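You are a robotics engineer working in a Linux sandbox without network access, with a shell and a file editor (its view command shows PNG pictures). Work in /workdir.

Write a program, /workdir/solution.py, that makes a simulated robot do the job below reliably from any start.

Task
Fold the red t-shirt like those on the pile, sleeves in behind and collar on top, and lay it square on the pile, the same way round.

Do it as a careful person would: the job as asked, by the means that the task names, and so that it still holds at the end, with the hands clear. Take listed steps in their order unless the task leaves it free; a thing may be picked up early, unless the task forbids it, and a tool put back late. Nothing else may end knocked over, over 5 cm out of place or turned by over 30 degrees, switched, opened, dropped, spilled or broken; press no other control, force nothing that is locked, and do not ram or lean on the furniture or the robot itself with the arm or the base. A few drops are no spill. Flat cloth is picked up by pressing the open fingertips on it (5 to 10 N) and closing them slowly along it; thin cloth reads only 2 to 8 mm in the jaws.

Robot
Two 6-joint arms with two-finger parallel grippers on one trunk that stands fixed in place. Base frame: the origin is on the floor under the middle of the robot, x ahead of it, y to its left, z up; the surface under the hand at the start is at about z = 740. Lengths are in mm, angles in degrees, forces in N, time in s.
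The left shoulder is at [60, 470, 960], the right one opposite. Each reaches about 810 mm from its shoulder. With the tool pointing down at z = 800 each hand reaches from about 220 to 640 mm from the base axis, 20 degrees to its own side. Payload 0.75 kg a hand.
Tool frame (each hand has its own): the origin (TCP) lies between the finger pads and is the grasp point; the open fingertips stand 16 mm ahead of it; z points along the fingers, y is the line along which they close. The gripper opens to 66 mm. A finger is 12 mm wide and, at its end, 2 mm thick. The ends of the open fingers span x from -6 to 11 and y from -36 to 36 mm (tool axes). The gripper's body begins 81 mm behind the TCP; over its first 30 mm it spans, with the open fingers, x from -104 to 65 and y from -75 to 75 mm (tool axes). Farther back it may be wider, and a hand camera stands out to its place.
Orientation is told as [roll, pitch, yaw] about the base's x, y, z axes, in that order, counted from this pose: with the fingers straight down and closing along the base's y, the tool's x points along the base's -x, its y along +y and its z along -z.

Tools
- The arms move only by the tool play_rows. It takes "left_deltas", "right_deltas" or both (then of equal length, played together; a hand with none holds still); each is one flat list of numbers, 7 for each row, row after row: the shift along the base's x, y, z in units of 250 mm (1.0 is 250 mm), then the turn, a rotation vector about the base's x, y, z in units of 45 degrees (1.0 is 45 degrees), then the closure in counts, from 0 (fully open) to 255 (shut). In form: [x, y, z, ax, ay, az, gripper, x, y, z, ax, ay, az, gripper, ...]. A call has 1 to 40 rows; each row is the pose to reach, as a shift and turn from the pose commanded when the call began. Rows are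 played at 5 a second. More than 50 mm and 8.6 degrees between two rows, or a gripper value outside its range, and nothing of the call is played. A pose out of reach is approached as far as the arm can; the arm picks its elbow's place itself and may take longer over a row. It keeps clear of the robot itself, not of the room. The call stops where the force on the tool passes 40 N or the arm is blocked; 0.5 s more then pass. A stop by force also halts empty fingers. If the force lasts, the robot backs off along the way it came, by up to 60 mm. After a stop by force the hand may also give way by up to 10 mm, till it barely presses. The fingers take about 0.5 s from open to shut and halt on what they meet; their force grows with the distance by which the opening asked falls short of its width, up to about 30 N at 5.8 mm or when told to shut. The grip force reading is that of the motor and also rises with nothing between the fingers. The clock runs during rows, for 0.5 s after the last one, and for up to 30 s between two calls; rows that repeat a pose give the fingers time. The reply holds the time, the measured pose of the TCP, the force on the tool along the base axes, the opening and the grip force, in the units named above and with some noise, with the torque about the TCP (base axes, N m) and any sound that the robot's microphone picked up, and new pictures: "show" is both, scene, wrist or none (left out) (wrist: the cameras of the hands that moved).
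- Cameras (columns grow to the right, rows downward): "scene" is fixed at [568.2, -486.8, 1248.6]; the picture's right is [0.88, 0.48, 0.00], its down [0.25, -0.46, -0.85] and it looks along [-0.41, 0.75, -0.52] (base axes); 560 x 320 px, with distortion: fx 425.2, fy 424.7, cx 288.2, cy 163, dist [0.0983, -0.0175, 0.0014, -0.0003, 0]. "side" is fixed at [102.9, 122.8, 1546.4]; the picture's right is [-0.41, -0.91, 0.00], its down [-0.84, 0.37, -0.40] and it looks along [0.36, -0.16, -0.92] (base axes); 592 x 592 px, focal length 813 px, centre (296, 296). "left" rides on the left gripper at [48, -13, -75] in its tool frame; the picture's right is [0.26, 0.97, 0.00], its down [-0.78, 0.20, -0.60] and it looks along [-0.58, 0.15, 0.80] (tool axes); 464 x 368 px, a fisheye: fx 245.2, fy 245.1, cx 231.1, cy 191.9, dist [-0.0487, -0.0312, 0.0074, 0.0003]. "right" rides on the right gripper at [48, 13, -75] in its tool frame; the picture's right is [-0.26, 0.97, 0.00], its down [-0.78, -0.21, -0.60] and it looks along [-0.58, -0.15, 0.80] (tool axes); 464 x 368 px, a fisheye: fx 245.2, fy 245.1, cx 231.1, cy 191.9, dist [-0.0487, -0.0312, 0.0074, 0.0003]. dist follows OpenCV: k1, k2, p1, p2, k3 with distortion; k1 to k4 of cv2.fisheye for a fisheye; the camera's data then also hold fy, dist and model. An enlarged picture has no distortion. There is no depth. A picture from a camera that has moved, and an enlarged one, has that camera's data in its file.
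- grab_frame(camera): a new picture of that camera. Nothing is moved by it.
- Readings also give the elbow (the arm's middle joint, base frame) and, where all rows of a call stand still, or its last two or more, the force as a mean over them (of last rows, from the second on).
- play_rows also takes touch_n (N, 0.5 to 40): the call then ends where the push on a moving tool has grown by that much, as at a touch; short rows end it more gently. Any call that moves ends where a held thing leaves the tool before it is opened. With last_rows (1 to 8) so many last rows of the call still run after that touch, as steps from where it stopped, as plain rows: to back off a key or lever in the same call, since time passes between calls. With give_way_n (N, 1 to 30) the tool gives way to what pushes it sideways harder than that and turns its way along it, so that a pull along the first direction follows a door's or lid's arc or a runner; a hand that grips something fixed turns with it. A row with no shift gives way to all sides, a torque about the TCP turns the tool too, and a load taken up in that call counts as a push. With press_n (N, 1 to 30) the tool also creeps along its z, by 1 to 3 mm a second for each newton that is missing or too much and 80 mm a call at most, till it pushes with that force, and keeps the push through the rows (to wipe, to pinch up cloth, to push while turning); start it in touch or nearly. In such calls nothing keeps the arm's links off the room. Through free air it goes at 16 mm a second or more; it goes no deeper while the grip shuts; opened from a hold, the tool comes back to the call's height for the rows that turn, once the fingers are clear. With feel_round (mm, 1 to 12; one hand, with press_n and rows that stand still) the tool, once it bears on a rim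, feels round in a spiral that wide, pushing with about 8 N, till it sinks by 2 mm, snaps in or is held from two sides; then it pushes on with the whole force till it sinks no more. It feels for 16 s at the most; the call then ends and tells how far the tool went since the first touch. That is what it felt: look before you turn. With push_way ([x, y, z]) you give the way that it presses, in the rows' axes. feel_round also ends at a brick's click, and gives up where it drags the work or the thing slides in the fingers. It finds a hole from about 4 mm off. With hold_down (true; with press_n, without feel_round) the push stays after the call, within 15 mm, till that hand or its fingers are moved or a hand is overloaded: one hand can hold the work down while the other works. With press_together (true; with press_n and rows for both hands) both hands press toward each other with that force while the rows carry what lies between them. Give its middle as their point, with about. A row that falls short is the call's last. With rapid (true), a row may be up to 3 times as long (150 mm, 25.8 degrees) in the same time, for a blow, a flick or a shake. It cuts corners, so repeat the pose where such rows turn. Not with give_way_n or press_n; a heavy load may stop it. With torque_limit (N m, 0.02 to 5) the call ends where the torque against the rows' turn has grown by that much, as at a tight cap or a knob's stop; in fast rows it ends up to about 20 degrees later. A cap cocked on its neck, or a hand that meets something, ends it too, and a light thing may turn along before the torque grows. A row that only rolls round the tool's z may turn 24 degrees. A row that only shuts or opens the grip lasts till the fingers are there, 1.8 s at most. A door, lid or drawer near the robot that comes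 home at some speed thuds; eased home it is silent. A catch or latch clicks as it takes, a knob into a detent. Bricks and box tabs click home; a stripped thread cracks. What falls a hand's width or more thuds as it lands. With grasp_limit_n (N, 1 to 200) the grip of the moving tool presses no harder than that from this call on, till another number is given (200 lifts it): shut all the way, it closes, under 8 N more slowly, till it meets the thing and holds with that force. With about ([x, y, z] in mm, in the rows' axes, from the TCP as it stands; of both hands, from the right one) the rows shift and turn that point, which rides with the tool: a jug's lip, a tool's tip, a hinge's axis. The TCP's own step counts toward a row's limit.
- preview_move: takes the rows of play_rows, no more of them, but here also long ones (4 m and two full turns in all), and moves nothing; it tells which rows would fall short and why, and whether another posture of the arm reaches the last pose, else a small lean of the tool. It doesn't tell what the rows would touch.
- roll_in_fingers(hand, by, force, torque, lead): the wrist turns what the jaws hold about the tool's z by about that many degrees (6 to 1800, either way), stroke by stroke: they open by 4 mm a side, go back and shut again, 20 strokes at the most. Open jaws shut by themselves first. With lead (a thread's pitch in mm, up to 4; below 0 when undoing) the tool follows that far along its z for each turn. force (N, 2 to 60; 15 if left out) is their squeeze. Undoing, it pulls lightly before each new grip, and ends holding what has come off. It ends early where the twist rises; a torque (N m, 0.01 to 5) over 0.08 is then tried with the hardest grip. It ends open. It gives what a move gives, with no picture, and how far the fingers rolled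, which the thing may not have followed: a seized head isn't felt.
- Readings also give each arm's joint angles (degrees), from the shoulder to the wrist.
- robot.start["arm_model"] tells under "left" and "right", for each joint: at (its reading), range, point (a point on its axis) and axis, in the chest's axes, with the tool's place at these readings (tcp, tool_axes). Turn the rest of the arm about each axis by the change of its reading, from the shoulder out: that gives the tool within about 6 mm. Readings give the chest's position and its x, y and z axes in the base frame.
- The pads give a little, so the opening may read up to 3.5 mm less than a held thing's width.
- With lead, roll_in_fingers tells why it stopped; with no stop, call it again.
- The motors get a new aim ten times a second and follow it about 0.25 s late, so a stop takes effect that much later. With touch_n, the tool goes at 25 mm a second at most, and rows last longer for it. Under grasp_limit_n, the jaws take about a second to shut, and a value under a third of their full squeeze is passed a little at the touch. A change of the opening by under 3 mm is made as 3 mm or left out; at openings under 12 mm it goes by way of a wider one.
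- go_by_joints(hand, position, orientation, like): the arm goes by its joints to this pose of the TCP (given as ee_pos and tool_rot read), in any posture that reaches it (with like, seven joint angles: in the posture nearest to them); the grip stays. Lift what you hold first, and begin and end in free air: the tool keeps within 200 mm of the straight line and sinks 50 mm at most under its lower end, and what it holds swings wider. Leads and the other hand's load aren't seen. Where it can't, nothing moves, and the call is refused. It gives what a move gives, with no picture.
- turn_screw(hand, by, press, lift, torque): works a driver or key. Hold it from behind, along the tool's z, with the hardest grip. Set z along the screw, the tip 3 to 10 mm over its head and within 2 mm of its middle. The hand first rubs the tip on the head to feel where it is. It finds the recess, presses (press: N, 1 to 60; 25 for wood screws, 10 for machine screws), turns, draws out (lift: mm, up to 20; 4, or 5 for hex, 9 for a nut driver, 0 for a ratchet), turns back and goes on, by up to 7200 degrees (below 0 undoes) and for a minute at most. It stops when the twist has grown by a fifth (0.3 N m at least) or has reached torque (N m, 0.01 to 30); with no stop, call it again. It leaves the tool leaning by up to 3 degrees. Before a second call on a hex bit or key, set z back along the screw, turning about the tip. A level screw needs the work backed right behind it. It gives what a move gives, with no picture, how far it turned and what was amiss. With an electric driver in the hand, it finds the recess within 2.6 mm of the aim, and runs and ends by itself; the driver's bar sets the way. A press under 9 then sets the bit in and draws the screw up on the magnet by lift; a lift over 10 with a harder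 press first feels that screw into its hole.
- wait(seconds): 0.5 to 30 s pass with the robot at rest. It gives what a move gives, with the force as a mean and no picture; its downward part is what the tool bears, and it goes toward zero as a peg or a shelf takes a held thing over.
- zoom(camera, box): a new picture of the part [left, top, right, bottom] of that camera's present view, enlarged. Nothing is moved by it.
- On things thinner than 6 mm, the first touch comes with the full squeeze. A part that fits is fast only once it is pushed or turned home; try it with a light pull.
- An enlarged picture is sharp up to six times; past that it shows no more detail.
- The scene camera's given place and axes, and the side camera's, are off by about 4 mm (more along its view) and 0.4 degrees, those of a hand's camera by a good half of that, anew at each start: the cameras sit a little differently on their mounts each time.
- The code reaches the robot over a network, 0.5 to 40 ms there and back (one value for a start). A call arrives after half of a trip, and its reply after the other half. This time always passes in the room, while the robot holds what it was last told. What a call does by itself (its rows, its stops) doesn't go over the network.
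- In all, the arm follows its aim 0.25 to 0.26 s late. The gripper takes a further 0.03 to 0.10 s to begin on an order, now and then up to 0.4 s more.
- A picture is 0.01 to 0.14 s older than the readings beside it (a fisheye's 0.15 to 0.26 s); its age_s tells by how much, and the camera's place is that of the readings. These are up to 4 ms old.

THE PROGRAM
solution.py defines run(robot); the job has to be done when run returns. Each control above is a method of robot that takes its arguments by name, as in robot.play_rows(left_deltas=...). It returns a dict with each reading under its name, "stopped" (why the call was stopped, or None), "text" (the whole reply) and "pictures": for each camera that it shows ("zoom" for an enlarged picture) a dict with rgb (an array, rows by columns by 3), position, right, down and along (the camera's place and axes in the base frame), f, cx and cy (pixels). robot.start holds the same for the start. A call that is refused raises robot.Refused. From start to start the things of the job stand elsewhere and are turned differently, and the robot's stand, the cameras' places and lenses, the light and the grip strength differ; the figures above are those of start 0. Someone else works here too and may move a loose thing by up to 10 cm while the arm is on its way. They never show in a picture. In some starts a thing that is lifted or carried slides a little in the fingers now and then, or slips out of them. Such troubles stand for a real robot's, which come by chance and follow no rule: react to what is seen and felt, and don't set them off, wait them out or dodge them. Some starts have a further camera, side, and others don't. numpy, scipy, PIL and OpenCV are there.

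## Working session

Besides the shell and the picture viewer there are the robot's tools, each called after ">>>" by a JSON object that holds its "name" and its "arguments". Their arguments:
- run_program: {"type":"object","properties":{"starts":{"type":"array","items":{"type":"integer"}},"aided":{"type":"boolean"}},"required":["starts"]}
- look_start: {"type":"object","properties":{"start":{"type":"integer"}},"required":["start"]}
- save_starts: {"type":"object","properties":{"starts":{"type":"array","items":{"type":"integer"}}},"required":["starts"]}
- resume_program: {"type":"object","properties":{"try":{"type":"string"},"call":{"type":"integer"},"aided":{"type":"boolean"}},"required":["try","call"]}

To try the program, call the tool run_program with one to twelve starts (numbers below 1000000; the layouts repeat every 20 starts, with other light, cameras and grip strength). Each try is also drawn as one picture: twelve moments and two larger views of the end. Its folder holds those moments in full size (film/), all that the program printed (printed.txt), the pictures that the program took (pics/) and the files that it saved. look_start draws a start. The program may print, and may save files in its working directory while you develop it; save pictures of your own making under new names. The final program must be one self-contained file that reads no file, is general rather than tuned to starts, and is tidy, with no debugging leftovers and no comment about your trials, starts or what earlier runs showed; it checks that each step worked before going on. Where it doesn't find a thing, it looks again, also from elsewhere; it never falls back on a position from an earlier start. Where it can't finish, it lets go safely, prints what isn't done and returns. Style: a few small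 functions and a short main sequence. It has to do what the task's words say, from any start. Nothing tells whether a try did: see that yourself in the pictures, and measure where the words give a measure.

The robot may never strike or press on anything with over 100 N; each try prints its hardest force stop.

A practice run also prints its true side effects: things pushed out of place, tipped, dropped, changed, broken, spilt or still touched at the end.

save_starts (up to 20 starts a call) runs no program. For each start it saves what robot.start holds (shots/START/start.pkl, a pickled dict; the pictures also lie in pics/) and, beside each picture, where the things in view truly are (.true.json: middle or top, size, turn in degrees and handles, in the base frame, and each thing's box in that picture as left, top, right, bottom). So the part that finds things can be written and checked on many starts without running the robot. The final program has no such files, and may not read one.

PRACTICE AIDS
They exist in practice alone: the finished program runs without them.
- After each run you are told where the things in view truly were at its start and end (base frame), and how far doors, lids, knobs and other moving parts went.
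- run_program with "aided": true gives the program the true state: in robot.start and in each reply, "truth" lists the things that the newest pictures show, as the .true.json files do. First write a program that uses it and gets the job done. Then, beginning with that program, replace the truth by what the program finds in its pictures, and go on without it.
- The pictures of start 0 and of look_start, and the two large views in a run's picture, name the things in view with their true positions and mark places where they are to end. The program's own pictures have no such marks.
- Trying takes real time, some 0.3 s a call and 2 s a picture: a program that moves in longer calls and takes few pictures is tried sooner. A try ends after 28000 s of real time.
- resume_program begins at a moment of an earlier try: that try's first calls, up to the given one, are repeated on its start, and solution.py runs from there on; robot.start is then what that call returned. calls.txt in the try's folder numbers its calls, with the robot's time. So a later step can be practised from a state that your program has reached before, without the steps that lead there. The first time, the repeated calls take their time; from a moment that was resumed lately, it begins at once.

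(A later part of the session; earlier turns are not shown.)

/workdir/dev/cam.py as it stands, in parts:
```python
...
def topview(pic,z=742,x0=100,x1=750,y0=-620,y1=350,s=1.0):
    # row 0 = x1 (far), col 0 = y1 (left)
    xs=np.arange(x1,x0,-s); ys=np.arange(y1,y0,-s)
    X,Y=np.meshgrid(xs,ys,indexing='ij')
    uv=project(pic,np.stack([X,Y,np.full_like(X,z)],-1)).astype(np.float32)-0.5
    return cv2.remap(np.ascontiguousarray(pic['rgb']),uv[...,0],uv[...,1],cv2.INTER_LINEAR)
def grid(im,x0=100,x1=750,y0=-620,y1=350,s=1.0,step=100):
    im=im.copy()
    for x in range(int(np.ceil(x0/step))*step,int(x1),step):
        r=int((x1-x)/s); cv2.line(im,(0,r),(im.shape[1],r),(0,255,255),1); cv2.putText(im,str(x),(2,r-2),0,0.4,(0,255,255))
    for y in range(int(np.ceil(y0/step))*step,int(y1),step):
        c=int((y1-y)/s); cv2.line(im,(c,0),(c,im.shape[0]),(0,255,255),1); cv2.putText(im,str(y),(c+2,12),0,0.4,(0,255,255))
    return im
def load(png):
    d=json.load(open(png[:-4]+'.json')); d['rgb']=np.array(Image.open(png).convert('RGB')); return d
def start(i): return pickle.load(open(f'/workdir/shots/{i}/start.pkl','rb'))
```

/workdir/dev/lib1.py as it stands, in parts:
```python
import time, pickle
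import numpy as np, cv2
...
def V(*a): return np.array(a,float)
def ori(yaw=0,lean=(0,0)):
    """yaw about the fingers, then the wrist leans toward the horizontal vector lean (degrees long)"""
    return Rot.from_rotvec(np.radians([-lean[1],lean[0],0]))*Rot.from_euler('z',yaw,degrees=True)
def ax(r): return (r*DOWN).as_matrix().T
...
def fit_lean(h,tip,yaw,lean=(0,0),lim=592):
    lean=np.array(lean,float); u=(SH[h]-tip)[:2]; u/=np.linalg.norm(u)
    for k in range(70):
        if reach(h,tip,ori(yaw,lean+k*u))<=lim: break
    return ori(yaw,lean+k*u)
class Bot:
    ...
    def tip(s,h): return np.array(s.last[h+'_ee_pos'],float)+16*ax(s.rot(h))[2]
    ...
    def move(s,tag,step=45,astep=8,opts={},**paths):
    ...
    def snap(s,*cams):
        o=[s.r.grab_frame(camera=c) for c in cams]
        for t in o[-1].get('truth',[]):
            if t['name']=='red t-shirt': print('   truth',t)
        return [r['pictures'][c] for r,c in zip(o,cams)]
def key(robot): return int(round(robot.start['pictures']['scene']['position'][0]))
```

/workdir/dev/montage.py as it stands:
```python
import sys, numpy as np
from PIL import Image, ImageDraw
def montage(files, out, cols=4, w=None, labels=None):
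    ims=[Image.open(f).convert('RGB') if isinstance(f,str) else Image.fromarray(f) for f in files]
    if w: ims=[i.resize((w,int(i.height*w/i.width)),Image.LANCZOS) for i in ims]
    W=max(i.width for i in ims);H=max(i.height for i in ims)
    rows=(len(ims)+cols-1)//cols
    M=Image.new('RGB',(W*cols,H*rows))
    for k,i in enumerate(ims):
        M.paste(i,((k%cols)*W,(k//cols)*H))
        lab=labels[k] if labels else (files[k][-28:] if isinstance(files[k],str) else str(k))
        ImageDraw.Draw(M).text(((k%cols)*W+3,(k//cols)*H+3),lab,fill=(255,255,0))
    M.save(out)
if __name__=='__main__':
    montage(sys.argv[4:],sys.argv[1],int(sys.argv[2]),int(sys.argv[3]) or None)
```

```bash
cd /workdir; ls -la --time-style=full-iso runs; for d in $(ls -d runs/* | tail -3); do echo $d; cat $d/printed.txt; done
```

```text
total 24
drwxr-xr-x 6 agent agent 4096 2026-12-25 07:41:09.982085708 +0000 .
drwxr-xr-x 7 agent agent 4096 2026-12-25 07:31:13.286070619 +0000 ..
drwxr-xr-x 4 agent agent 4096 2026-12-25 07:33:50.086074584 +0000 002_start19
drwxr-xr-x 4 agent agent 4096 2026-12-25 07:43:12.118088796 +0000 004_start119
drwxr-xr-x 4 agent agent 4096 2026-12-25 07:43:19.682088988 +0000 004_start19
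drwxr-xr-x 4 agent agent 4096 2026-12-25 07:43:41.518089540 +0000 004_start59
runs/004_start119
key 776
above    t=1.8/2 r cmd=[ 484. -226.  766.] err=[ 1.  -0.8  5.3] rerr=[ 0.9  0.1 -0.3] F=[1.0, 0.5, 0.7] gap=44.4
press    t=3.5/11 r cmd=[ 484. -226.  727.] err=[ 3.2  0.2 14.1] rerr=[ 1.3 -0.7 -0.4] F=[-3.02, -1.5, 13.8] gap=44.1
   truth {'name': 'red t-shirt', 'centre': [421.0, 0.0, 742.0], 'corners': [[538.0, -251.0, 743.0], [536.0, 252.0, 743.0], [190.0, 166.0, 742.0], [190.0, -167.0, 742.0]], 'top_z': 747.0, 'own_corners': [[190.0, -167.0, 742.0], [190.0, 166.0, 742.0], [536.0, 252.0, 743.0], [538.0, -251.0, 743.0]], 'lies_open': 1.0, 'neck': [624.0, 0.0, 742.0]}
close    t=10.6/60 r cmd=[ 484. -226.  729.] err=[ 4.9  0.6 12.2] rerr=[ 1.6 -0.8 -0.3] F=[-1.7, -2.7, 12.5] gap=4.9
   truth {'name': 'red t-shirt', 'centre': [427.0, -14.0, 742.0], 'corners': [[541.0, -237.0, 748.0], [535.0, 238.0, 742.0], [198.0, 150.0, 742.0], [198.0, -183.0, 742.0]], 'top_z': 760.0, 'own_corners': [[198.0, -183.0, 742.0], [198.0, 150.0, 742.0], [535.0, 238.0, 742.0], [519.0, -250.0, 749.0]], 'lies_open': 1.0, 'neck': [626.0, -13.0, 742.0]}
fold     t=13.5/86 r cmd=[484.  34. 749.] err=[-2.8 -7.6 -4.3] rerr=[-1.2  0.1 -0.1] F=[-4.5, -7.1, 1.9] gap=2.8
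   truth {'name': 'red t-shirt', 'centre': [426.0, 25.0, 745.0], 'corners': [[624.0, -84.0, 744.0], [535.0, 239.0, 741.0], [197.0, 150.0, 742.0], [203.0, -99.0, 748.0]], 'top_z': 772.0, 'own_corners': [[243.0, -109.0, 764.0], [197.0, 150.0, 742.0], [535.0, 239.0, 741.0], [476.0, -9.0, 758.0]], 'lies_open': 0.74, 'neck': [625.0, -12.0, 742.0]}
open     t=16.1/106 r cmd=[484.  34. 819.] err=[ -3.5  -7.6 -24.6] rerr=[-2.3  1.  -0.4] F=[-0.3, -1.0, -2.4] gap=29.7
park     t=18.6/111 l cmd=[ 330.  330. 1000.] err=[-0.  -2.3  3.3] rerr=[-0.5  0.5  0.3] F=[2.2, -1.4, 1.3] gap=66.1
park     t=18.6/111 r cmd=[ 330. -330. 1000.] err=[2.4 4.3 2.2] rerr=[ 0.5 -0.3 -0.2] F=[3.3, 2.4, 0.4] gap=65.5
   truth {'name': 'red t-shirt', 'centre': [424.0, 23.0, 745.0], 'corners': [[625.0, -83.0, 742.0], [535.0, 236.0, 742.0], [197.0, 150.0, 742.0], [202.0, -100.0, 743.0]], 'top_z': 770.0, 'own_corners': [[201.0, -30.0, 759.0], [197.0, 150.0, 742.0], [535.0, 236.0, 742.0], [477.0, -19.0, 760.0]], 'lies_open': 0.75, 'neck': [623.0, -11.0, 742.0]}
park     t=19.3/113 l cmd=[ 330.  330. 1000.] err=[-0.2 -1.8  3.1] rerr=[-0.5  0.5  0.2] F=[2.81, -2.05, 1.06] gap=66.1
park     t=19.3/113 r cmd=[ 330. -330. 1000.] err=[1.3 3.8 2.7] rerr=[ 0.4 -0.1 -0.2] F=[2.89, 2.07, 1.0] gap=65.5
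   truth {'name': 'red t-shirt', 'centre': [424.0, 23.0, 745.0], 'corners': [[625.0, -83.0, 742.0], [535.0, 236.0, 742.0], [197.0, 150.0, 742.0], [202.0, -100.0, 743.0]], 'top_z': 770.0, 'own_corners': [[201.0, -30.0, 759.0], [197.0, 150.0, 742.0], [535.0, 236.0, 742.0], [477.0, -19.0, 760.0]], 'lies_open': 0.75, 'neck': [623.0, -11.0, 742.0]}
runs/004_start19
key 1059
right (205, -150, 741) [0. 0. 0.] 66 351 right hand would fall short: row 1 (row 1: the arm would meet the robot's body; short by 4.0 mm and 0.0 degrees; no clear posture reaches the last pose from here; it does with the tool turned by [-11.0, 11.0, 0.0] degrees about the base axes)
right (205, -150, 741) [0. 0. 0.] 30 351 right hand would fall short: row 1 (row 1: the arm would meet the robot's body; short by 4.0 mm and 0.0 degrees; no clear posture reaches the last pose from here; it does with the tool turned by [-11.0, 11.0, 0.0] degrees about the base axes)
right (205, -150, 741) [ 0. 15.  0.] 66 378 every row is in reach
right (205, -150, 741) [ 0. 30.  0.] 66 409 every row is in reach
right (195, -150, 741) [ 0. 30.  0.] 66 403 every row is in reach
right (215, -150, 741) [ 0.  0. 90.] 30 356 right hand would fall short: row 1 (row 1: the arm would meet the robot's body; short by 50.0 mm and 14.0 degrees; no clear posture reaches the last pose from here)
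right (215, -150, 741) [15.7 15.7 89. ] 30 394 every row is in reach
left (208, -148, 741) [-10.2  20.9  44.4] 36 592 left hand would fall short: row 1 (row 1: the arm would meet the robot's body; short by 36.0 mm and 4.0 degrees; no clear posture reaches the last pose from here)
left (208, -148, 741) [-13.   27.6  44. ] 36 583 left hand would fall short: row 1 (row 1: the arm would meet the robot's body; short by 22.0 mm and 3.0 degrees; no clear posture reaches the last pose from here)
right (640, 0, 741) [ 24. -30.   0.] 36 614 right hand would fall short: row 1 (row 1: joint 2 at its end (1 is at the shoulder); short by 29.0 mm and 2.0 degrees; no clear posture reaches the last pose from here)
right (230, -150, 741) [0. 0. 0.] 66 362 right hand would fall short: row 1 (row 1: the arm would meet the robot's body; short by 4.0 mm and 0.0 degrees; no clear posture reaches the last pose from here; it does with the tool turned by [-11.0, 11.0, 0.0] degrees about the base axes)
right (250, -150, 741) [0. 0. 0.] 66 372 every row is in reach
above    t=3.0/6 l cmd=[ 208. -148.  766.] err=[1.7 4.4 3.4] rerr=[ 1.2 -1.3  0.6] F=[-0.2, 0.0, 1.1] gap=35.9
above    t=3.0/6 r cmd=[ 524. -232.  766.] err=[-3.3  0.1  1.9] rerr=[-0.9 -0.5  0.1] F=[1.5, 0.8, 1.6] gap=40.2
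press    t=4.2/11 l cmd=[ 208. -148.  727.] err=[ 2.2  3.3 23.9] rerr=[ 1.1 -0.9  0.7] F=[-2.0, 7.0, 6.8] gap=35.9
press    t=4.2/11 r cmd=[ 524. -232.  727.] err=[-2.9  0.7 14.9] rerr=[-0.7 -0.7  0.1] F=[-0.6, -0.1, 4.6] gap=40.2
   >> ["left hand out of reach, approached as far as the arm can: row 3 (row 3: the arm would meet the robot's body; short by 10.0 mm and 0.0 degrees)"]
   truth {'name': 'red t-shirt', 'centre': [421.0, 0.0, 742.0], 'corners': [[536.0, -253.0, 743.0], [536.0, 252.0, 743.0], [190.0, 166.0, 742.0], [189.0, -167.0, 742.0]], 'top_z': 747.0, 'own_corners': [[189.0, -167.0, 742.0], [190.0, 166.0, 742.0], [536.0, 252.0, 743.0], [536.0, -253.0, 743.0]], 'lies_open': 1.0, 'neck': [624.0, 0.0, 742.0]}
close    t=7.7/40 l cmd=[ 208. -148.  729.] err=[ 2.7  6.7 14.6] rerr=[ 1.6 -0.9  0.4] F=[-0.6, 1.7, 0.6] gap=0.0
close    t=7.7/40 r cmd=[ 524. -232.  729.] err=[-3.7 -0.  12.7] rerr=[-0.8 -0.3  0.2] F=[-3.4, -0.9, 4.2] gap=2.7
   truth {'name': 'red t-shirt', 'centre': [422.0, -3.0, 742.0], 'corners': [[532.0, -252.0, 743.0], [540.0, 248.0, 742.0], [192.0, 163.0, 743.0], [192.0, -169.0, 742.0]], 'top_z': 756.0, 'own_corners': [[192.0, -169.0, 742.0], [192.0, 163.0, 743.0], [540.0, 248.0, 742.0], [532.0, -252.0, 743.0]], 'lies_open': 1.0, 'neck': [621.0, -7.0, 742.0]}
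fold1    t=9.7/61 l cmd=[208.  -92.  792.6] err=[-2.8  5.9  3.7] rerr=[ 2.5 -0.4  0.3] F=[2.2, -6.3, -1.6] gap=0.0
fold1    t=9.7/61 r cmd=[524. -92. 864.] err=[-4.5 -5.6  5. ] rerr=[-1.7  0.4  0.1] F=[-4.9, -4.3, -1.1] gap=2.7
   truth {'name': 'red t-shirt', 'centre': [424.0, 16.0, 760.0], 'corners': [[636.0, -61.0, 742.0], [530.0, 255.0, 743.0], [191.0, 161.0, 742.0], [229.0, -168.0, 742.0]], 'top_z': 883.0, 'own_corners': [[229.0, -168.0, 742.0], [191.0, 161.0, 742.0], [540.0, 248.0, 742.0], [532.0, -117.0, 870.0]], 'lies_open': 0.84, 'neck': [621.0, -7.0, 742.0]}
fold2    t=11.5/81 l cmd=[208. -36. 749.] err=[-1.2  7.   8.8] rerr=[ 2.3 -0.3  0.4] F=[1.9, -4.6, -2.5] gap=0.0
fold2    t=11.5/81 r cmd=[524.  48. 749.] err=[-2.8 -9.7  4.7] rerr=[-2.2  0.4 -0.4] F=[-5.7, -5.9, 1.4] gap=2.7
   truth {'name': 'red t-shirt', 'centre': [425.0, 39.0, 746.0], 'corners': [[635.0, -49.0, 754.0], [530.0, 255.0, 743.0], [191.0, 161.0, 742.0], [264.0, -152.0, 742.0]], 'top_z': 772.0, 'own_corners': [[264.0, -152.0, 742.0], [191.0, 161.0, 742.0], [540.0, 248.0, 742.0], [533.0, 21.0, 754.0]], 'lies_open': 0.74, 'neck': [621.0, -6.0, 742.0]}
open     t=15.2/117 l cmd=[208. -36. 819.] err=[-2.9  8.   5.1] rerr=[ 2.7  0.1 -0.2] F=[-0.2, -0.4, -2.3] gap=30.0
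open     t=15.2/117 r cmd=[524.  48. 819.] err=[ -4.9  -7.9 -19.3] rerr=[-3.3  1.4 -0.7] F=[-0.9, -1.0, -2.5] gap=30.4
park     t=17.9/122 l cmd=[ 330.  330. 1000.] err=[-2.1  2.8 21.1] rerr=[-0.4  0.6  0.4] F=[2.5, -0.9, 0.6] gap=65.9
park     t=17.9/122 r cmd=[ 330. -330. 1000.] err=[ 4.   3.2 11.8] rerr=[ 0.8  0.2 -0.3] F=[2.3, 1.4, 1.2] gap=65.9
   truth {'name': 'red t-shirt', 'centre': [425.0, 39.0, 746.0], 'corners': [[635.0, -48.0, 755.0], [530.0, 255.0, 743.0], [191.0, 161.0, 742.0], [265.0, -152.0, 742.0]], 'top_z': 772.0, 'own_corners': [[265.0, -152.0, 742.0], [191.0, 161.0, 742.0], [540.0, 248.0, 742.0], [531.0, 18.0, 761.0]], 'lies_open': 0.74, 'neck': [621.0, -6.0, 742.0]}
runs/004_start59
key 813
above    t=2.8/4 l cmd=[ 208. -148.  766.] err=[-0.6  2.2  0.2] rerr=[ 1.3 -0.9  0.3] F=[-0.1, -1.0, 1.0] gap=36.0
above    t=2.8/4 r cmd=[ 492. -215.  766.] err=[-0.1  1.8  3.2] rerr=[-0.4 -0.8  0.3] F=[1.4, 1.5, 0.7] gap=39.9
press    t=3.9/8 l cmd=[ 208. -148.  727.] err=[ 0.9  1.2 25. ] rerr=[ 0.7 -0.8  0.5] F=[0.3, 0.8, 5.8] gap=36.0
press    t=3.9/8 r cmd=[ 492. -215.  727.] err=[-0.1  1.4 15.6] rerr=[-0.3 -1.   0.3] F=[0.2, 0.4, 2.0] gap=39.9
   >> ["left hand out of reach, approached as far as the arm can: row 3 (row 3: the arm would meet the robot's body; short by 10.0 mm and 0.0 degrees)"]
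   truth {'name': 'red t-shirt', 'centre': [421.0, 0.0, 742.0], 'corners': [[536.0, -253.0, 743.0], [536.0, 252.0, 743.0], [190.0, 166.0, 742.0], [189.0, -167.0, 742.0]], 'top_z': 747.0, 'own_corners': [[189.0, -167.0, 742.0], [190.0, 166.0, 742.0], [536.0, 252.0, 743.0], [536.0, -253.0, 743.0]], 'lies_open': 1.0, 'neck': [624.0, 0.0, 742.0]}
close    t=12.4/61 l cmd=[ 208. -148.  729.] err=[ 3.5  3.5 18.1] rerr=[ 1.2 -0.9  0.8] F=[0.8, -1.3, 1.8] gap=0.0
close    t=12.4/61 r cmd=[ 492. -215.  729.] err=[-1.1 -0.  12.8] rerr=[-0.8 -0.8  0.2] F=[1.1, 0.9, 4.7] gap=2.6
   truth {'name': 'red t-shirt', 'centre': [420.0, -2.0, 742.0], 'corners': [[528.0, -252.0, 742.0], [539.0, 249.0, 742.0], [190.0, 166.0, 742.0], [189.0, -167.0, 742.0]], 'top_z': 755.0, 'own_corners': [[189.0, -167.0, 742.0], [190.0, 166.0, 742.0], [539.0, 249.0, 742.0], [528.0, -252.0, 742.0]], 'lies_open': 1.0, 'neck': [620.0, -6.0, 742.0]}
fold1    t=14.2/85 l cmd=[208.  -92.  792.6] err=[-2.9  4.9  5.3] rerr=[ 2.4 -0.5  0.1] F=[3.9, -6.7, -0.9] gap=0.0
fold1    t=14.2/85 r cmd=[492.  -92.  849.5] err=[-2.4 -3.7  7.2] rerr=[-1.6 -0.2  0.2] F=[-6.1, -5.2, -1.0] gap=2.6
   truth {'name': 'red t-shirt', 'centre': [421.0, 16.0, 758.0], 'corners': [[633.0, -61.0, 742.0], [529.0, 256.0, 743.0], [190.0, 164.0, 742.0], [230.0, -165.0, 742.0]], 'top_z': 869.0, 'own_corners': [[230.0, -165.0, 742.0], [190.0, 164.0, 742.0], [539.0, 249.0, 742.0], [509.0, -141.0, 844.0]], 'lies_open': 0.84, 'neck': [619.0, -6.0, 742.0]}
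fold2    t=16.1/110 l cmd=[208. -36. 749.] err=[-1.6  5.  10.2] rerr=[ 2.2 -0.5  0.2] F=[1.7, -4.7, -1.2] gap=0.0
fold2    t=16.1/110 r cmd=[492.  31. 749.] err=[-1.2 -6.3  8.8] rerr=[-1.5 -0.2 -0.2] F=[-2.7, -4.1, 2.0] gap=2.6
   truth {'name': 'red t-shirt', 'centre': [422.0, 37.0, 746.0], 'corners': [[633.0, -59.0, 746.0], [529.0, 256.0, 743.0], [190.0, 164.0, 742.0], [264.0, -147.0, 742.0]], 'top_z': 771.0, 'own_corners': [[264.0, -147.0, 742.0], [190.0, 164.0, 742.0], [539.0, 249.0, 742.0], [500.0, -16.0, 767.0]], 'lies_open': 0.75, 'neck': [619.0, -6.0, 742.0]}
open     t=19.9/137 l cmd=[208. -36. 819.] err=[-3.2  7.4  5.2] rerr=[ 2.6 -0.1 -0.1] F=[0.0, 0.0, -2.6] gap=30.0
open     t=19.9/137 r cmd=[492.  31. 819.] err=[ -3.1  -7.3 -15.3] rerr=[-2.9  0.9 -0.7] F=[1.5, 0.6, -2.1] gap=29.7
park     t=22.5/142 l cmd=[ 330.  330. 1000.] err=[ 2.4 -0.5 19.2] rerr=[-0.3  0.7  0.4] F=[0.8, -0.3, -0.8] gap=65.7
park     t=22.5/142 r cmd=[ 330. -330. 1000.] err=[ 3.1  3.7 13. ] rerr=[ 0.8 -0.1 -0.4] F=[1.7, 0.8, 1.1] gap=66.0
   truth {'name': 'red t-shirt', 'centre': [422.0, 37.0, 746.0], 'corners': [[633.0, -59.0, 745.0], [529.0, 256.0, 743.0], [190.0, 164.0, 742.0], [264.0, -147.0, 742.0]], 'top_z': 774.0, 'own_corners': [[264.0, -147.0, 742.0], [190.0, 164.0, 742.0], [539.0, 249.0, 742.0], [498.0, -18.0, 769.0]], 'lies_open': 0.75, 'neck': [619.0, -6.0, 742.0]}
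```

```bash
cd /workdir/runs; python3 ../dev/montage.py ../dev/m1.png 4 464 $(ls 004_start19/pics/*.png | grep -v 000_ | grep -v scene) $(ls 004_start59/pics/*side.png | tail -1)  $(ls 004_start119/pics/*.png | grep -v 000_ | grep -v scene | head -4)
```

```text
(no output)
```

View /workdir/dev/m1.png

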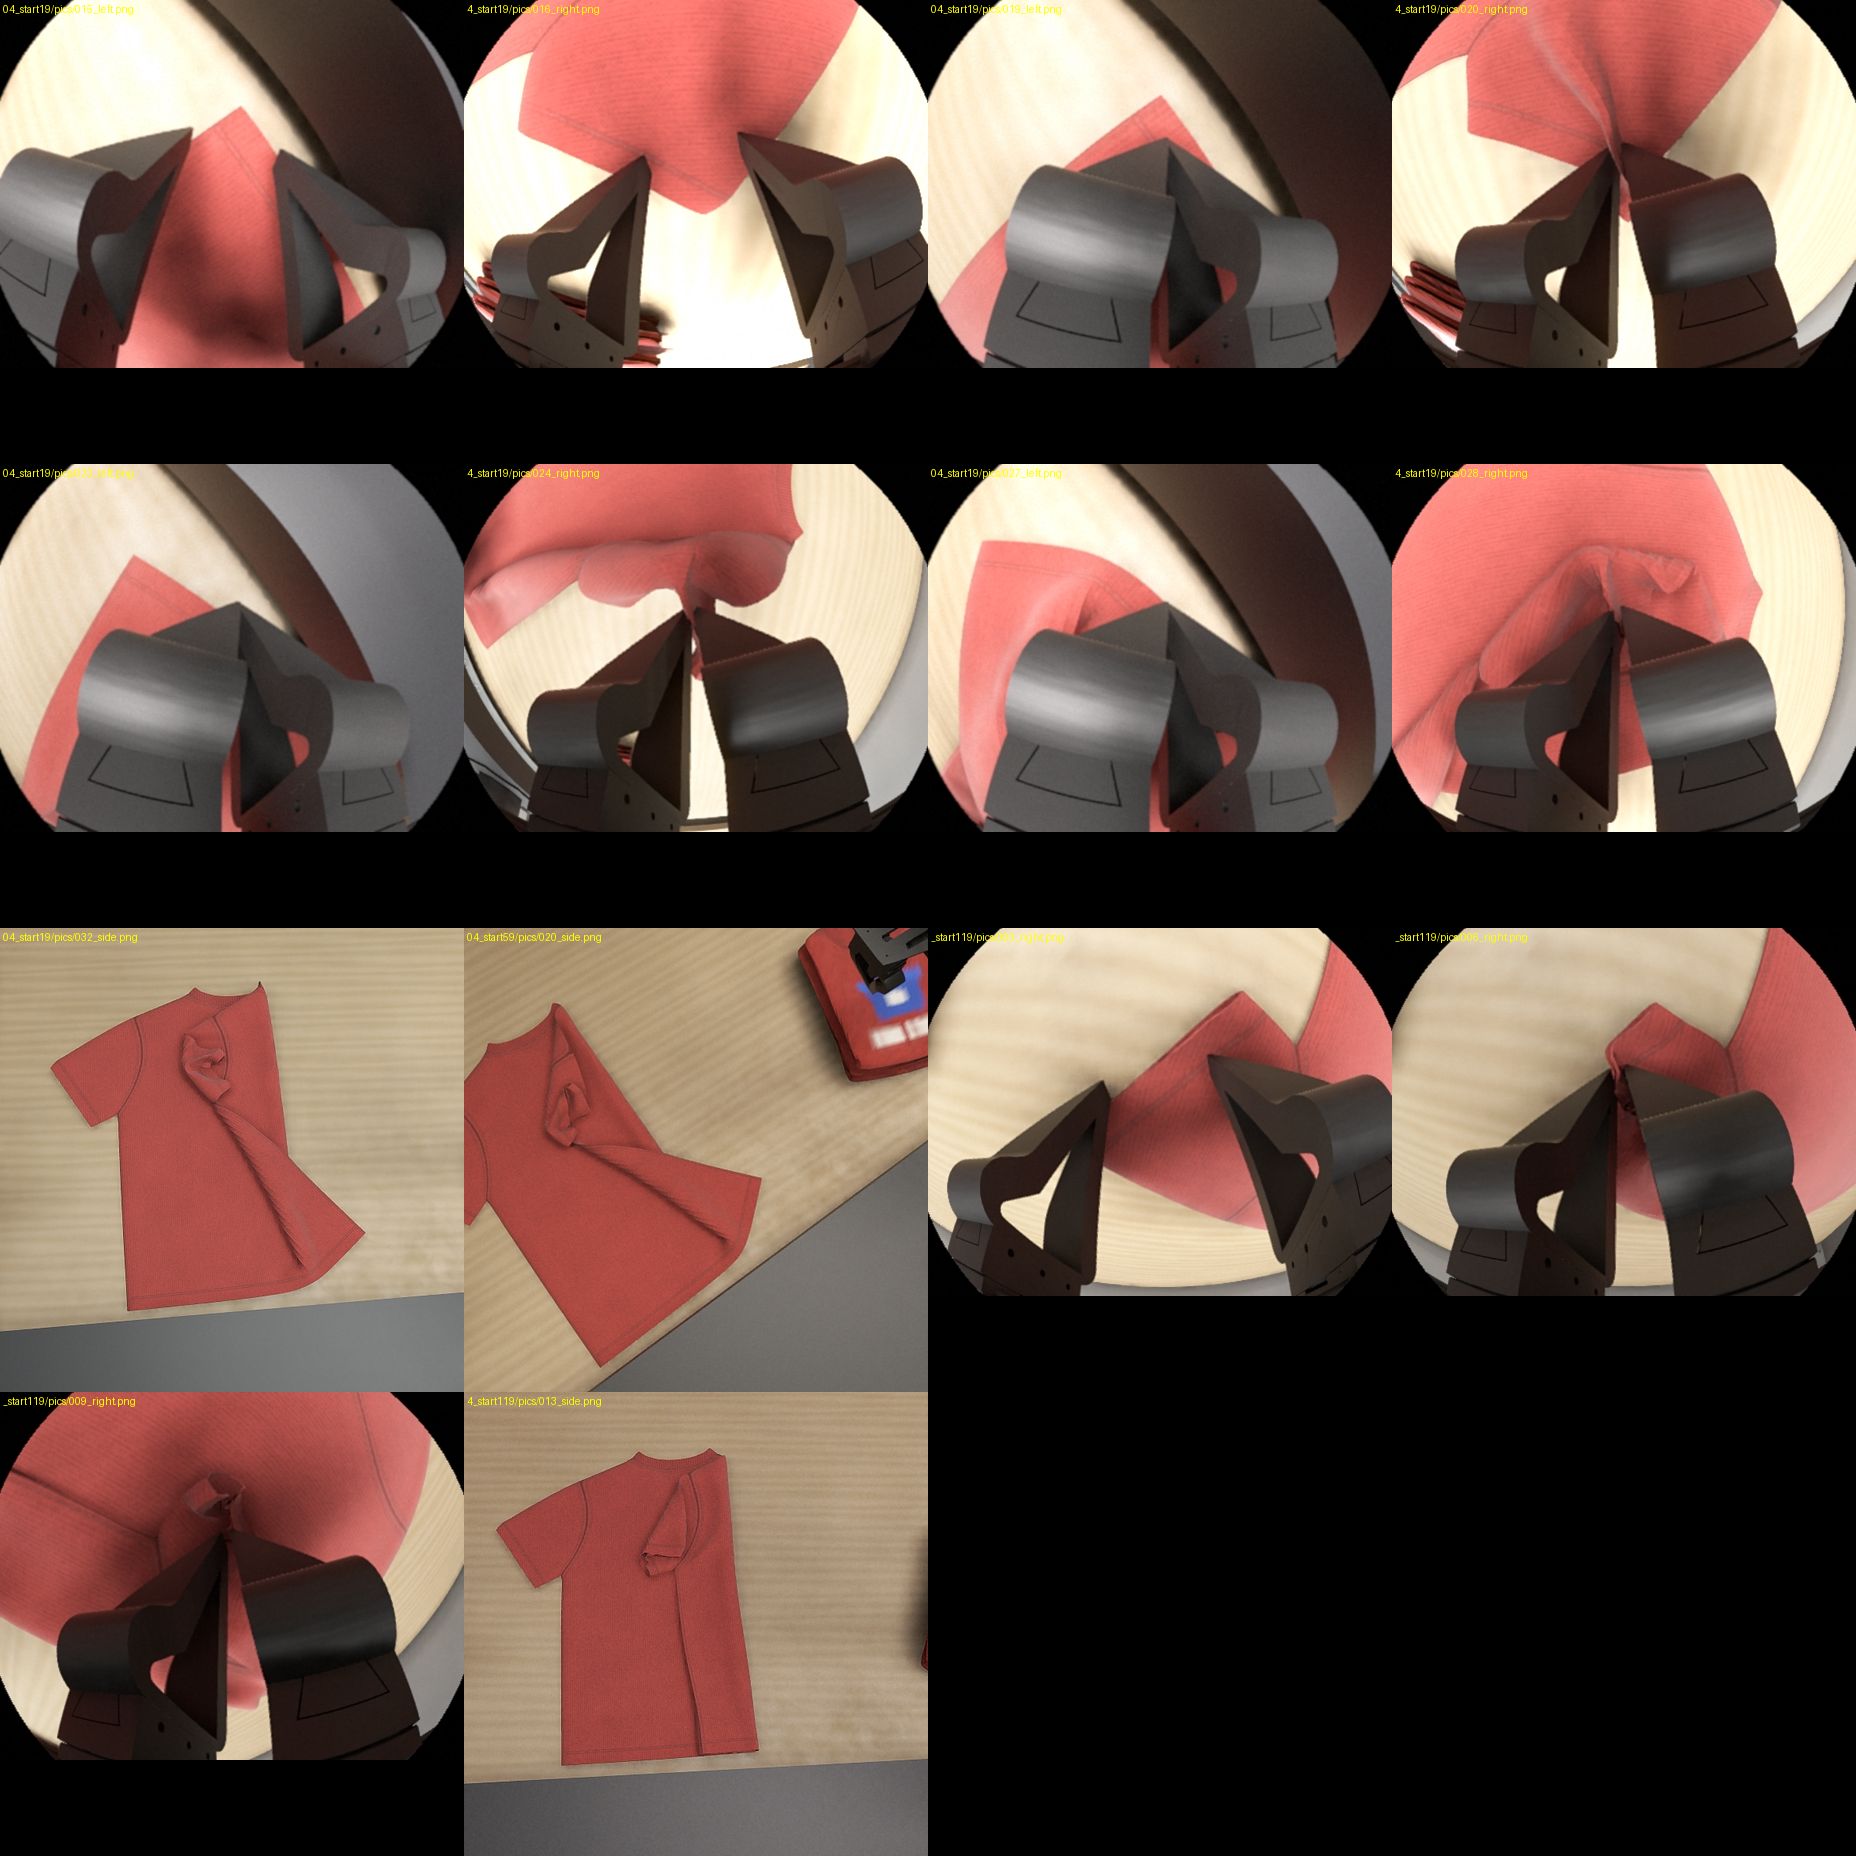

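```bash
cd /workdir; python3 - <<'E'
import re
s=open('dev/lib1.py').read()
s=s.replace("import time, pickle","import time, pickle, builtins\ndef print(*a):\n    with open('log.txt','a') as f: builtins.print(*a,file=f)")
s=s.replace("print('   truth',t)","print('   truth own',t['own_corners'],'neck',t['neck'],'top',t['top_z'],'open',t['lies_open'],{k:v for k,v in t.items() if k not in ('name','own_corners','neck','top_z','lies_open','corners')}); s.truth=t")
s=s.replace("def key(robot): return int(round(robot.start['pictures']['scene']['position'][0]))","def key(robot): return tuple(int(round(v)) for v in robot.start['pictures']['scene']['position'][:2])")
open('dev/lib1.py','w').write(s)
E
cat > dev/mk.py <<'E'
import sys,pickle
# mk.py lib exp starts...
lib,exp=sys.argv[1:3]; keys={}
for n,i in enumerate(sys.argv[3:]):
    s=pickle.load(open(f'/workdir/shots/{i}/start.pkl','rb')); keys[tuple(int(round(v)) for v in s['pictures']['scene']['position'][:2])]=n
open('/workdir/solution.py','w').write(''.join(open('/workdir/dev/'+l).read()+'\n' for l in lib.split(','))+f'\nVARIANT={keys!r}\n'+open('/workdir/dev/'+exp).read())
E
cat > dev/e3.py <<'E'
Z=741.
LO,UP=V(436,-205),V(530,-257)
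def mir(h,p): p=np.array(p,float); p[1]*=(1 if h=='right' else -1); return p
def arc(h,p0,p1,yaw0,yaw1,lean0,lean1,n=12,hf=0.85,zend=10):
    p0=V(*p0,Z);p1=V(*p1,Z); r=np.linalg.norm(p1-p0)/2; out=[]
    for i in range(1,n+1):
        t=i/n; u=2*t-1
        p=p0+(p1-p0)*t+V(0,0,r*hf*(1-abs(u)**1.5)+zend*t)
        out.append((p,fit_lean(h,p,yaw0+(yaw1-yaw0)*t,np.array(lean0)*(1-t)+np.array(lean1)*t,lim=585),0))
    return out
PARK={'left':[(V(330,330,1000),ori(),66)],'right':[(V(330,-330,1000),ori(),66)]}
VAR=[dict(ins=14,op=20),dict(ins=4,op=30),dict(ins=8,op=30,hf=1.0),dict(scoop=45,op=30),dict(scoop=58,op=40),dict(scoop=25,op=30),
     dict(ins=14,op=20,s=0.15),dict(ins=14,op=20,s=0.33,hf=1.0),dict(ins=14,op=20,hf=0.6),dict(ins=10,op=22,along=1),dict(ins=14,op=20,side=400),dict(ins=11,op=14)]
def fold(b,h,ins=0,op=30,s=0.5,hf=0.85,scoop=0,along=0,side=0):
    sg=1 if h=='right' else -1
    e=LO+(UP-LO)*s; n=V(0.484,0.875); yaw=-29+90*along
    if side: e=V(side,-166); n=V(0,1); yaw=0
    off=V(*b.truth['neck'][:2])-V(624,0) if hasattr(b,'truth') else V(0,0)
    e=mir(h,e)+off; n=mir(h,n); yaw*=sg; F=-88*sg+off[1]
    if not scoop:
        p=e+n*ins; r=ori(yaw); lean=V(0,0)
        b.move('above',**{h:[(V(*p,Z+110),r,op),(V(*p,Z+18),r,op)]})
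        c=V(*p,0)-(b.tip(h)-b.cmd[h][0])*V(1,1,0)
        b.move('press',**{h:[(c+V(0,0,Z-16),r,op,3),(None,None,None,1)]})
        b.snap(h)
        b.move('close',**{h:[(None,r,op/2),(None,r,0)]})
    else:
        lean=-n*scoop; r=ori(yaw,lean); y=ax(r)[1]*sg   # y: from the lower to the upper finger
        low=lambda q,z,g: V(*q,z)+y*g/2
        b.move('above',**{h:[(low(e-n*15,Z+110,op),r,op),(low(e-n*15,Z+18,op),r,op)]})
        c=-(b.tip(h)-b.cmd[h][0])*V(1,1,0)
        b.move('slide',**{h:[(c+low(e-n*15,Z-12,op),r,op,3),(c+low(e+n*24,Z-12,op),r,op,5)]})
        b.snap(h)
        b.move('close',**{h:[(c+low(e+n*24,Z-8,0),r,0,4),(None,r,0)]}); p=e+n*16
    b.snap(h)
    p1=V(p[0],2*F-p[1]-8*sg)
    A=arc(h,p,p1,yaw,yaw if along else -yaw,lean,(0,0),hf=hf)
    b.move('fold',**{h:A}); b.snap(h)
    q,r,_=b.cmd[h]; w=V(0,sg,0)
    b.move('open',**{h:[(q,r,24),(q+w*35+V(0,0,6),fit_lean(h,q+w*35,-yaw if not along else yaw,lim=585),24,4),(q+w*20+V(0,0,90),None,24,2)]+PARK[h]})
    b.snap('side')
def run(robot):
    b=Bot(robot); v=VAR[VARIANT[key(robot)]]; print(v)
    b.move('park',left=PARK['left'])
    fold(b,'right',**v); fold(b,'left',**v)
E
python3 dev/mk.py lib1.py e3.py 19 59 119 139 39 1 11 13 17 29 24 14
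```

```text
(no output)
```

>>> {"name": "run_program", "arguments": {"starts": [19,59,119,139,39,1,11,13,17,29,24,14], "aided": true}}

```text
start 19: the program ran to its end; ended at 31 s after 19 calls; force stops 0; side effects: none; picture: runs/005_start19/film.png
truly, at the start (base frame, mm): red t-shirt middle [421.0, 0.0, 742.0], its own corners (two of the hem, then the upper outer ends) [[189.0, -167.0, 742.0], [190.0, 166.0, 742.0], [536.0, 252.0, 743.0], [536.0, -253.0, 743.0]], the middle of its top edge [624.0, 0.0, 742.0], 100% lying open; folded red t-shirt middle [374.0, -435.0, 792.0], turned -108.0 degrees; folded red t-shirt middle [379.0, -434.0, 771.0], turned -107.0 degrees; folded red t-shirt middle [372.0, -437.0, 750.0], turned -110.0 degrees
truly, at the end (base frame, mm): red t-shirt middle [424.0, -21.0, 749.0], its own corners (two of the hem, then the upper outer ends) [[227.0, -134.0, 746.0], [263.0, 139.0, 743.0], [473.0, -26.0, 776.0], [497.0, -53.0, 753.0]], the middle of its top edge [626.0, -33.0, 742.0], 53% lying open; folded red t-shirt middle [374.0, -435.0, 792.0], turned -108.0 degrees; folded red t-shirt middle [379.0, -434.0, 771.0], turned -107.0 degrees; folded red t-shirt middle [372.0, -437.0, 750.0], turned -110.0 degrees

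start 59: the program ran to its end; ended at 31 s after 19 calls; force stops 0; side effects: none; picture: runs/005_start59/film.png
truly, at the start (base frame, mm): red t-shirt middle [421.0, 0.0, 742.0], its own corners (two of the hem, then the upper outer ends) [[189.0, -167.0, 742.0], [190.0, 166.0, 742.0], [536.0, 252.0, 743.0], [536.0, -253.0, 743.0]], the middle of its top edge [624.0, 0.0, 742.0], 100% lying open; folded red t-shirt middle [374.0, -435.0, 792.0], turned -108.0 degrees; folded red t-shirt middle [379.0, -434.0, 771.0], turned -107.0 degrees; folded red t-shirt middle [372.0, -437.0, 750.0], turned -110.0 degrees
truly, at the end (base frame, mm): red t-shirt middle [420.0, -3.0, 747.0], its own corners (two of the hem, then the upper outer ends) [[189.0, -38.0, 758.0], [246.0, 141.0, 750.0], [504.0, -61.0, 779.0], [515.0, 51.0, 760.0]], the middle of its top edge [621.0, -2.0, 742.0], 51% lying open; folded red t-shirt middle [374.0, -435.0, 792.0], turned -108.0 degrees; folded red t-shirt middle [379.0, -434.0, 771.0], turned -107.0 degrees; folded red t-shirt middle [372.0, -437.0, 750.0], turned -110.0 degrees

start 119: the program ran to its end; ended at 31 s after 19 calls; force stops 0; side effects: none; picture: runs/005_start119/film.png
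truly, at the start (base frame, mm): red t-shirt middle [421.0, 0.0, 742.0], its own corners (two of the hem, then the upper outer ends) [[189.0, -167.0, 742.0], [190.0, 166.0, 742.0], [536.0, 252.0, 743.0], [536.0, -253.0, 743.0]], the middle of its top edge [624.0, 0.0, 742.0], 100% lying open; folded red t-shirt middle [374.0, -435.0, 792.0], turned -108.0 degrees; folded red t-shirt middle [379.0, -434.0, 771.0], turned -107.0 degrees; folded red t-shirt middle [372.0, -437.0, 750.0], turned -110.0 degrees
truly, at the end (base frame, mm): red t-shirt middle [423.0, -4.0, 749.0], its own corners (two of the hem, then the upper outer ends) [[238.0, -161.0, 747.0], [250.0, 153.0, 742.0], [528.0, -74.0, 775.0], [532.0, 52.0, 747.0]], the middle of its top edge [619.0, -3.0, 742.0], 53% lying open; folded red t-shirt middle [374.0, -435.0, 792.0], turned -108.0 degrees; folded red t-shirt middle [379.0, -434.0, 771.0], turned -107.0 degrees; folded red t-shirt middle [372.0, -437.0, 750.0], turned -110.0 degrees

start 139: the program ran to its end; ended at 27 s after 19 calls; force stops 3, the hardest at 48 N; side effects: none; picture: runs/005_start139/film.png
truly, at the start (base frame, mm): red t-shirt middle [421.0, 0.0, 742.0], its own corners (two of the hem, then the upper outer ends) [[189.0, -167.0, 742.0], [190.0, 166.0, 742.0], [536.0, 252.0, 743.0], [536.0, -253.0, 743.0]], the middle of its top edge [624.0, 0.0, 742.0], 100% lying open; folded red t-shirt middle [374.0, -435.0, 792.0], turned -108.0 degrees; folded red t-shirt middle [379.0, -434.0, 771.0], turned -107.0 degrees; folded red t-shirt middle [372.0, -437.0, 750.0], turned -110.0 degrees
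truly, at the end (base frame, mm): red t-shirt middle [421.0, 0.0, 742.0], its own corners (two of the hem, then the upper outer ends) [[190.0, -167.0, 742.0], [190.0, 166.0, 742.0], [534.0, 251.0, 742.0], [533.0, -251.0, 742.0]], the middle of its top edge [624.0, 0.0, 742.0], 100% lying open; folded red t-shirt middle [378.0, -415.0, 792.0], turned -111.0 degrees; folded red t-shirt middle [386.0, -408.0, 771.0], turned -109.0 degrees; folded red t-shirt middle [370.0, -439.0, 750.0], turned -111.0 degrees

start 39: the program ran to its end; ended at 28 s after 19 calls; force stops 4, the hardest at 47 N; side effects: give pile was pushed out of place; picture: runs/005_start39/film.png
truly, at the start (base frame, mm): red t-shirt middle [421.0, 0.0, 742.0], its own corners (two of the hem, then the upper outer ends) [[189.0, -167.0, 742.0], [190.0, 166.0, 742.0], [536.0, 252.0, 743.0], [536.0, -253.0, 743.0]], the middle of its top edge [624.0, 0.0, 742.0], 100% lying open; folded red t-shirt middle [374.0, -435.0, 792.0], turned -108.0 degrees; folded red t-shirt middle [379.0, -434.0, 771.0], turned -107.0 degrees; folded red t-shirt middle [372.0, -437.0, 750.0], turned -110.0 degrees
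truly, at the end (base frame, mm): red t-shirt middle [421.0, 0.0, 742.0], its own corners (two of the hem, then the upper outer ends) [[189.0, -167.0, 742.0], [190.0, 166.0, 742.0], [536.0, 252.0, 743.0], [536.0, -253.0, 743.0]], the middle of its top edge [624.0, 0.0, 742.0], 100% lying open; folded red t-shirt middle [370.0, -425.0, 792.0], turned -118.0 degrees; folded red t-shirt middle [364.0, -448.0, 771.0], turned -117.0 degrees; folded red t-shirt middle [341.0, -482.0, 750.0], turned -116.0 degrees

start 1: the program ran to its end; ended at 32 s after 19 calls; force stops 2, the hardest at 40 N; side effects: none; picture: runs/005_start1/film.png
truly, at the start (base frame, mm): red t-shirt middle [421.0, 0.0, 742.0], its own corners (two of the hem, then the upper outer ends) [[189.0, -167.0, 742.0], [190.0, 166.0, 742.0], [536.0, 252.0, 743.0], [536.0, -253.0, 743.0]], the middle of its top edge [624.0, 0.0, 742.0], 100% lying open; folded red t-shirt middle [376.0, -444.0, 792.0], turned -85.0 degrees; folded red t-shirt middle [383.0, -434.0, 771.0], turned -84.0 degrees; folded red t-shirt middle [378.0, -443.0, 750.0], turned -86.0 degrees
truly, at the end (base frame, mm): red t-shirt middle [427.0, -15.0, 747.0], its own corners (two of the hem, then the upper outer ends) [[192.0, -96.0, 746.0], [252.0, 154.0, 746.0], [497.0, -25.0, 771.0], [531.0, 3.0, 759.0]], the middle of its top edge [627.0, -29.0, 742.0], 60% lying open; folded red t-shirt middle [376.0, -444.0, 792.0], turned -85.0 degrees; folded red t-shirt middle [383.0, -434.0, 771.0], turned -84.0 degrees; folded red t-shirt middle [378.0, -443.0, 750.0], turned -86.0 degrees

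start 11: the program ran to its end; ended at 30 s after 19 calls; force stops 0; side effects: none; picture: runs/005_start11/film.png
truly, at the start (base frame, mm): red t-shirt middle [421.0, 0.0, 742.0], its own corners (two of the hem, then the upper outer ends) [[190.0, -167.0, 742.0], [190.0, 166.0, 742.0], [536.0, 252.0, 743.0], [536.0, -252.0, 743.0]], the middle of its top edge [624.0, 0.0, 742.0], 100% lying open; folded red t-shirt middle [404.0, -440.0, 792.0], turned -63.0 degrees; folded red t-shirt middle [406.0, -437.0, 771.0], turned -62.0 degrees; folded red t-shirt middle [405.0, -446.0, 750.0], turned -64.0 degrees
truly, at the end (base frame, mm): red t-shirt middle [421.0, 10.0, 748.0], its own corners (two of the hem, then the upper outer ends) [[202.0, -88.0, 747.0], [191.0, 105.0, 748.0], [443.0, 54.0, 755.0], [529.0, -18.0, 770.0]], the middle of its top edge [624.0, 15.0, 742.0], 54% lying open; folded red t-shirt middle [404.0, -440.0, 792.0], turned -63.0 degrees; folded red t-shirt middle [406.0, -437.0, 771.0], turned -62.0 degrees; folded red t-shirt middle [405.0, -446.0, 750.0], turned -64.0 degrees

start 13: the program ran to its end; ended at 37 s after 19 calls; force stops 0; side effects: none; picture: runs/005_start13/film.png
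truly, at the start (base frame, mm): red t-shirt middle [421.0, 0.0, 742.0], its own corners (two of the hem, then the upper outer ends) [[189.0, -167.0, 742.0], [190.0, 166.0, 742.0], [536.0, 252.0, 743.0], [536.0, -253.0, 743.0]], the middle of its top edge [624.0, 0.0, 742.0], 100% lying open; folded red t-shirt middle [386.0, -448.0, 792.0], turned -65.0 degrees; folded red t-shirt middle [389.0, -445.0, 771.0], turned -64.0 degrees; folded red t-shirt middle [387.0, -453.0, 750.0], turned -66.0 degrees
truly, at the end (base frame, mm): red t-shirt middle [429.0, -22.0, 749.0], its own corners (two of the hem, then the upper outer ends) [[237.0, -159.0, 743.0], [264.0, 146.0, 747.0], [514.0, -25.0, 784.0], [531.0, 17.0, 758.0]], the middle of its top edge [627.0, -46.0, 742.0], 54% lying open; folded red t-shirt middle [386.0, -448.0, 792.0], turned -65.0 degrees; folded red t-shirt middle [389.0, -445.0, 771.0], turned -64.0 degrees; folded red t-shirt middle [387.0, -453.0, 750.0], turned -66.0 degrees

start 17: the program ran to its end; ended at 36 s after 19 calls; force stops 0; side effects: none; picture: runs/005_start17/film.png
truly, at the start (base frame, mm): red t-shirt middle [421.0, 0.0, 742.0], its own corners (two of the hem, then the upper outer ends) [[189.0, -167.0, 742.0], [190.0, 166.0, 742.0], [536.0, 252.0, 743.0], [536.0, -253.0, 743.0]], the middle of its top edge [624.0, 0.0, 742.0], 100% lying open; folded red t-shirt middle [462.0, -462.0, 792.0], turned -107.0 degrees; folded red t-shirt middle [467.0, -461.0, 771.0], turned -106.0 degrees; folded red t-shirt middle [460.0, -464.0, 750.0], turned -109.0 degrees
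truly, at the end (base frame, mm): red t-shirt middle [426.0, -13.0, 747.0], its own corners (two of the hem, then the upper outer ends) [[198.0, -84.0, 748.0], [207.0, 90.0, 748.0], [524.0, -82.0, 765.0], [533.0, 20.0, 759.0]], the middle of its top edge [626.0, -22.0, 742.0], 53% lying open; folded red t-shirt middle [462.0, -462.0, 792.0], turned -107.0 degrees; folded red t-shirt middle [467.0, -461.0, 771.0], turned -106.0 degrees; folded red t-shirt middle [460.0, -464.0, 750.0], turned -109.0 degrees

start 29: the program ran to its end; ended at 32 s after 19 calls; force stops 0; side effects: none; picture: runs/005_start29/film.png
truly, at the start (base frame, mm): red t-shirt middle [421.0, 0.0, 742.0], its own corners (two of the hem, then the upper outer ends) [[189.0, -167.0, 742.0], [190.0, 166.0, 742.0], [536.0, 252.0, 743.0], [536.0, -253.0, 743.0]], the middle of its top edge [624.0, 0.0, 742.0], 100% lying open; folded red t-shirt middle [342.0, -442.0, 792.0], turned -74.0 degrees; folded red t-shirt middle [347.0, -434.0, 771.0], turned -73.0 degrees; folded red t-shirt middle [344.0, -439.0, 750.0], turned -76.0 degrees
truly, at the end (base frame, mm): red t-shirt middle [417.0, 28.0, 745.0], its own corners (two of the hem, then the upper outer ends) [[197.0, -44.0, 758.0], [188.0, 157.0, 742.0], [531.0, 251.0, 742.0], [471.0, -13.0, 748.0]], the middle of its top edge [615.0, 1.0, 742.0], 77% lying open; folded red t-shirt middle [342.0, -442.0, 792.0], turned -74.0 degrees; folded red t-shirt middle [347.0, -434.0, 771.0], turned -73.0 degrees; folded red t-shirt middle [344.0, -439.0, 750.0], turned -76.0 degrees

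start 24: the program ran to its end; ended at 32 s after 19 calls; force stops 0; side effects: none; picture: runs/005_start24/film.png
truly, at the start (base frame, mm): red t-shirt middle [421.0, 0.0, 742.0], its own corners (two of the hem, then the upper outer ends) [[189.0, -167.0, 742.0], [190.0, 166.0, 742.0], [536.0, 252.0, 743.0], [536.0, -253.0, 743.0]], the middle of its top edge [624.0, 0.0, 742.0], 100% lying open; folded red t-shirt middle [390.0, -422.0, 792.0], turned -117.0 degrees; folded red t-shirt middle [395.0, -416.0, 771.0], turned -116.0 degrees; folded red t-shirt middle [387.0, -419.0, 750.0], turned -119.0 degrees
truly, at the end (base frame, mm): red t-shirt middle [415.0, -11.0, 744.0], its own corners (two of the hem, then the upper outer ends) [[200.0, -167.0, 742.0], [241.0, 151.0, 742.0], [446.0, 200.0, 742.0], [535.0, -245.0, 742.0]], the middle of its top edge [616.0, 10.0, 742.0], 89% lying open; folded red t-shirt middle [390.0, -422.0, 792.0], turned -117.0 degrees; folded red t-shirt middle [395.0, -416.0, 771.0], turned -116.0 degrees; folded red t-shirt middle [387.0, -419.0, 750.0], turned -119.0 degrees

start 14: the program ran to its end; ended at 27 s after 19 calls; force stops 0; side effects: none; picture: runs/005_start14/film.png
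truly, at the start (base frame, mm): red t-shirt middle [421.0, 0.0, 742.0], its own corners (two of the hem, then the upper outer ends) [[189.0, -167.0, 742.0], [190.0, 166.0, 742.0], [536.0, 252.0, 743.0], [536.0, -253.0, 743.0]], the middle of its top edge [624.0, 0.0, 742.0], 100% lying open; folded red t-shirt middle [442.0, -400.0, 792.0], turned -114.0 degrees; folded red t-shirt middle [447.0, -396.0, 771.0], turned -113.0 degrees; folded red t-shirt middle [439.0, -397.0, 750.0], turned -115.0 degrees
truly, at the end (base frame, mm): red t-shirt middle [422.0, 1.0, 742.0], its own corners (two of the hem, then the upper outer ends) [[195.0, -167.0, 742.0], [190.0, 165.0, 742.0], [535.0, 251.0, 741.0], [530.0, -248.0, 741.0]], the middle of its top edge [624.0, 1.0, 742.0], 100% lying open; folded red t-shirt middle [442.0, -400.0, 792.0], turned -114.0 degrees; folded red t-shirt middle [447.0, -396.0, 771.0], turned -113.0 degrees; folded red t-shirt middle [439.0, -397.0, 750.0], turned -115.0 degrees
```

```bash
cd /workdir; ls runs; ls runs/005_start19 runs/005_start19/pics | tr '\n' ' '
```

```text
002_start19
004_start119
004_start19
004_start59
005_start1
005_start11
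005_start119
005_start13
005_start139
005_start14
005_start17
005_start19
005_start24
005_start29
005_start39
005_start59
runs/005_start19: calls.txt film film.png log.txt pics printed.txt solution.py  runs/005_start19/pics: 000_left.json 000_left.png 000_right.json 000_right.png 000_scene.json 000_scene.png 000_side.json 000_side.png 005_right.json 005_right.png 008_right.json 008_right.png 010_right.json 010_right.png 013_side.json 013_side.png 016_left.json 016_left.png 018_left.json 018_left.png 021_left.json 021_left.png 023_side.json 023_side.png 
```

```bash
cd /workdir/dev; cat > tops.py <<'E'
# tops.py run which(-1 last) starts... : rectified side views
import sys,glob
from cam import *; from montage import montage
run=sys.argv[1]; idx=[int(i) for i in sys.argv[2].split(',')]; ims=[];L=[]
for st in sys.argv[3:]:
    fs=sorted(glob.glob(f'/workdir/runs/{run}_start{st}/pics/*_side.png'))
    for i in idx:
        if i>=len(fs): continue
        box=dict(x0=160,x1=680,y0=-250,y1=250,s=1.25)
        ims.append(grid(topview(load(fs[i]),z=746,**box),**box,step=1000)); L.append(f'{st} {fs[i][-12:-9]}')
montage(ims,'/workdir/dev/m1.png',min(4,len(ims)),None,L)
E
python3 tops.py 005 -1 19 59 119 139 39 1 11 13 17 29 24 14
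cd ../runs; python3 ../dev/montage.py ../dev/m2.png 6 310 $(for s in 19 59 119 139 39 1 11 29 14; do ls 005_start$s/pics/*left.png | tail -3 | head -2; done)
```

```text
(no output)
```

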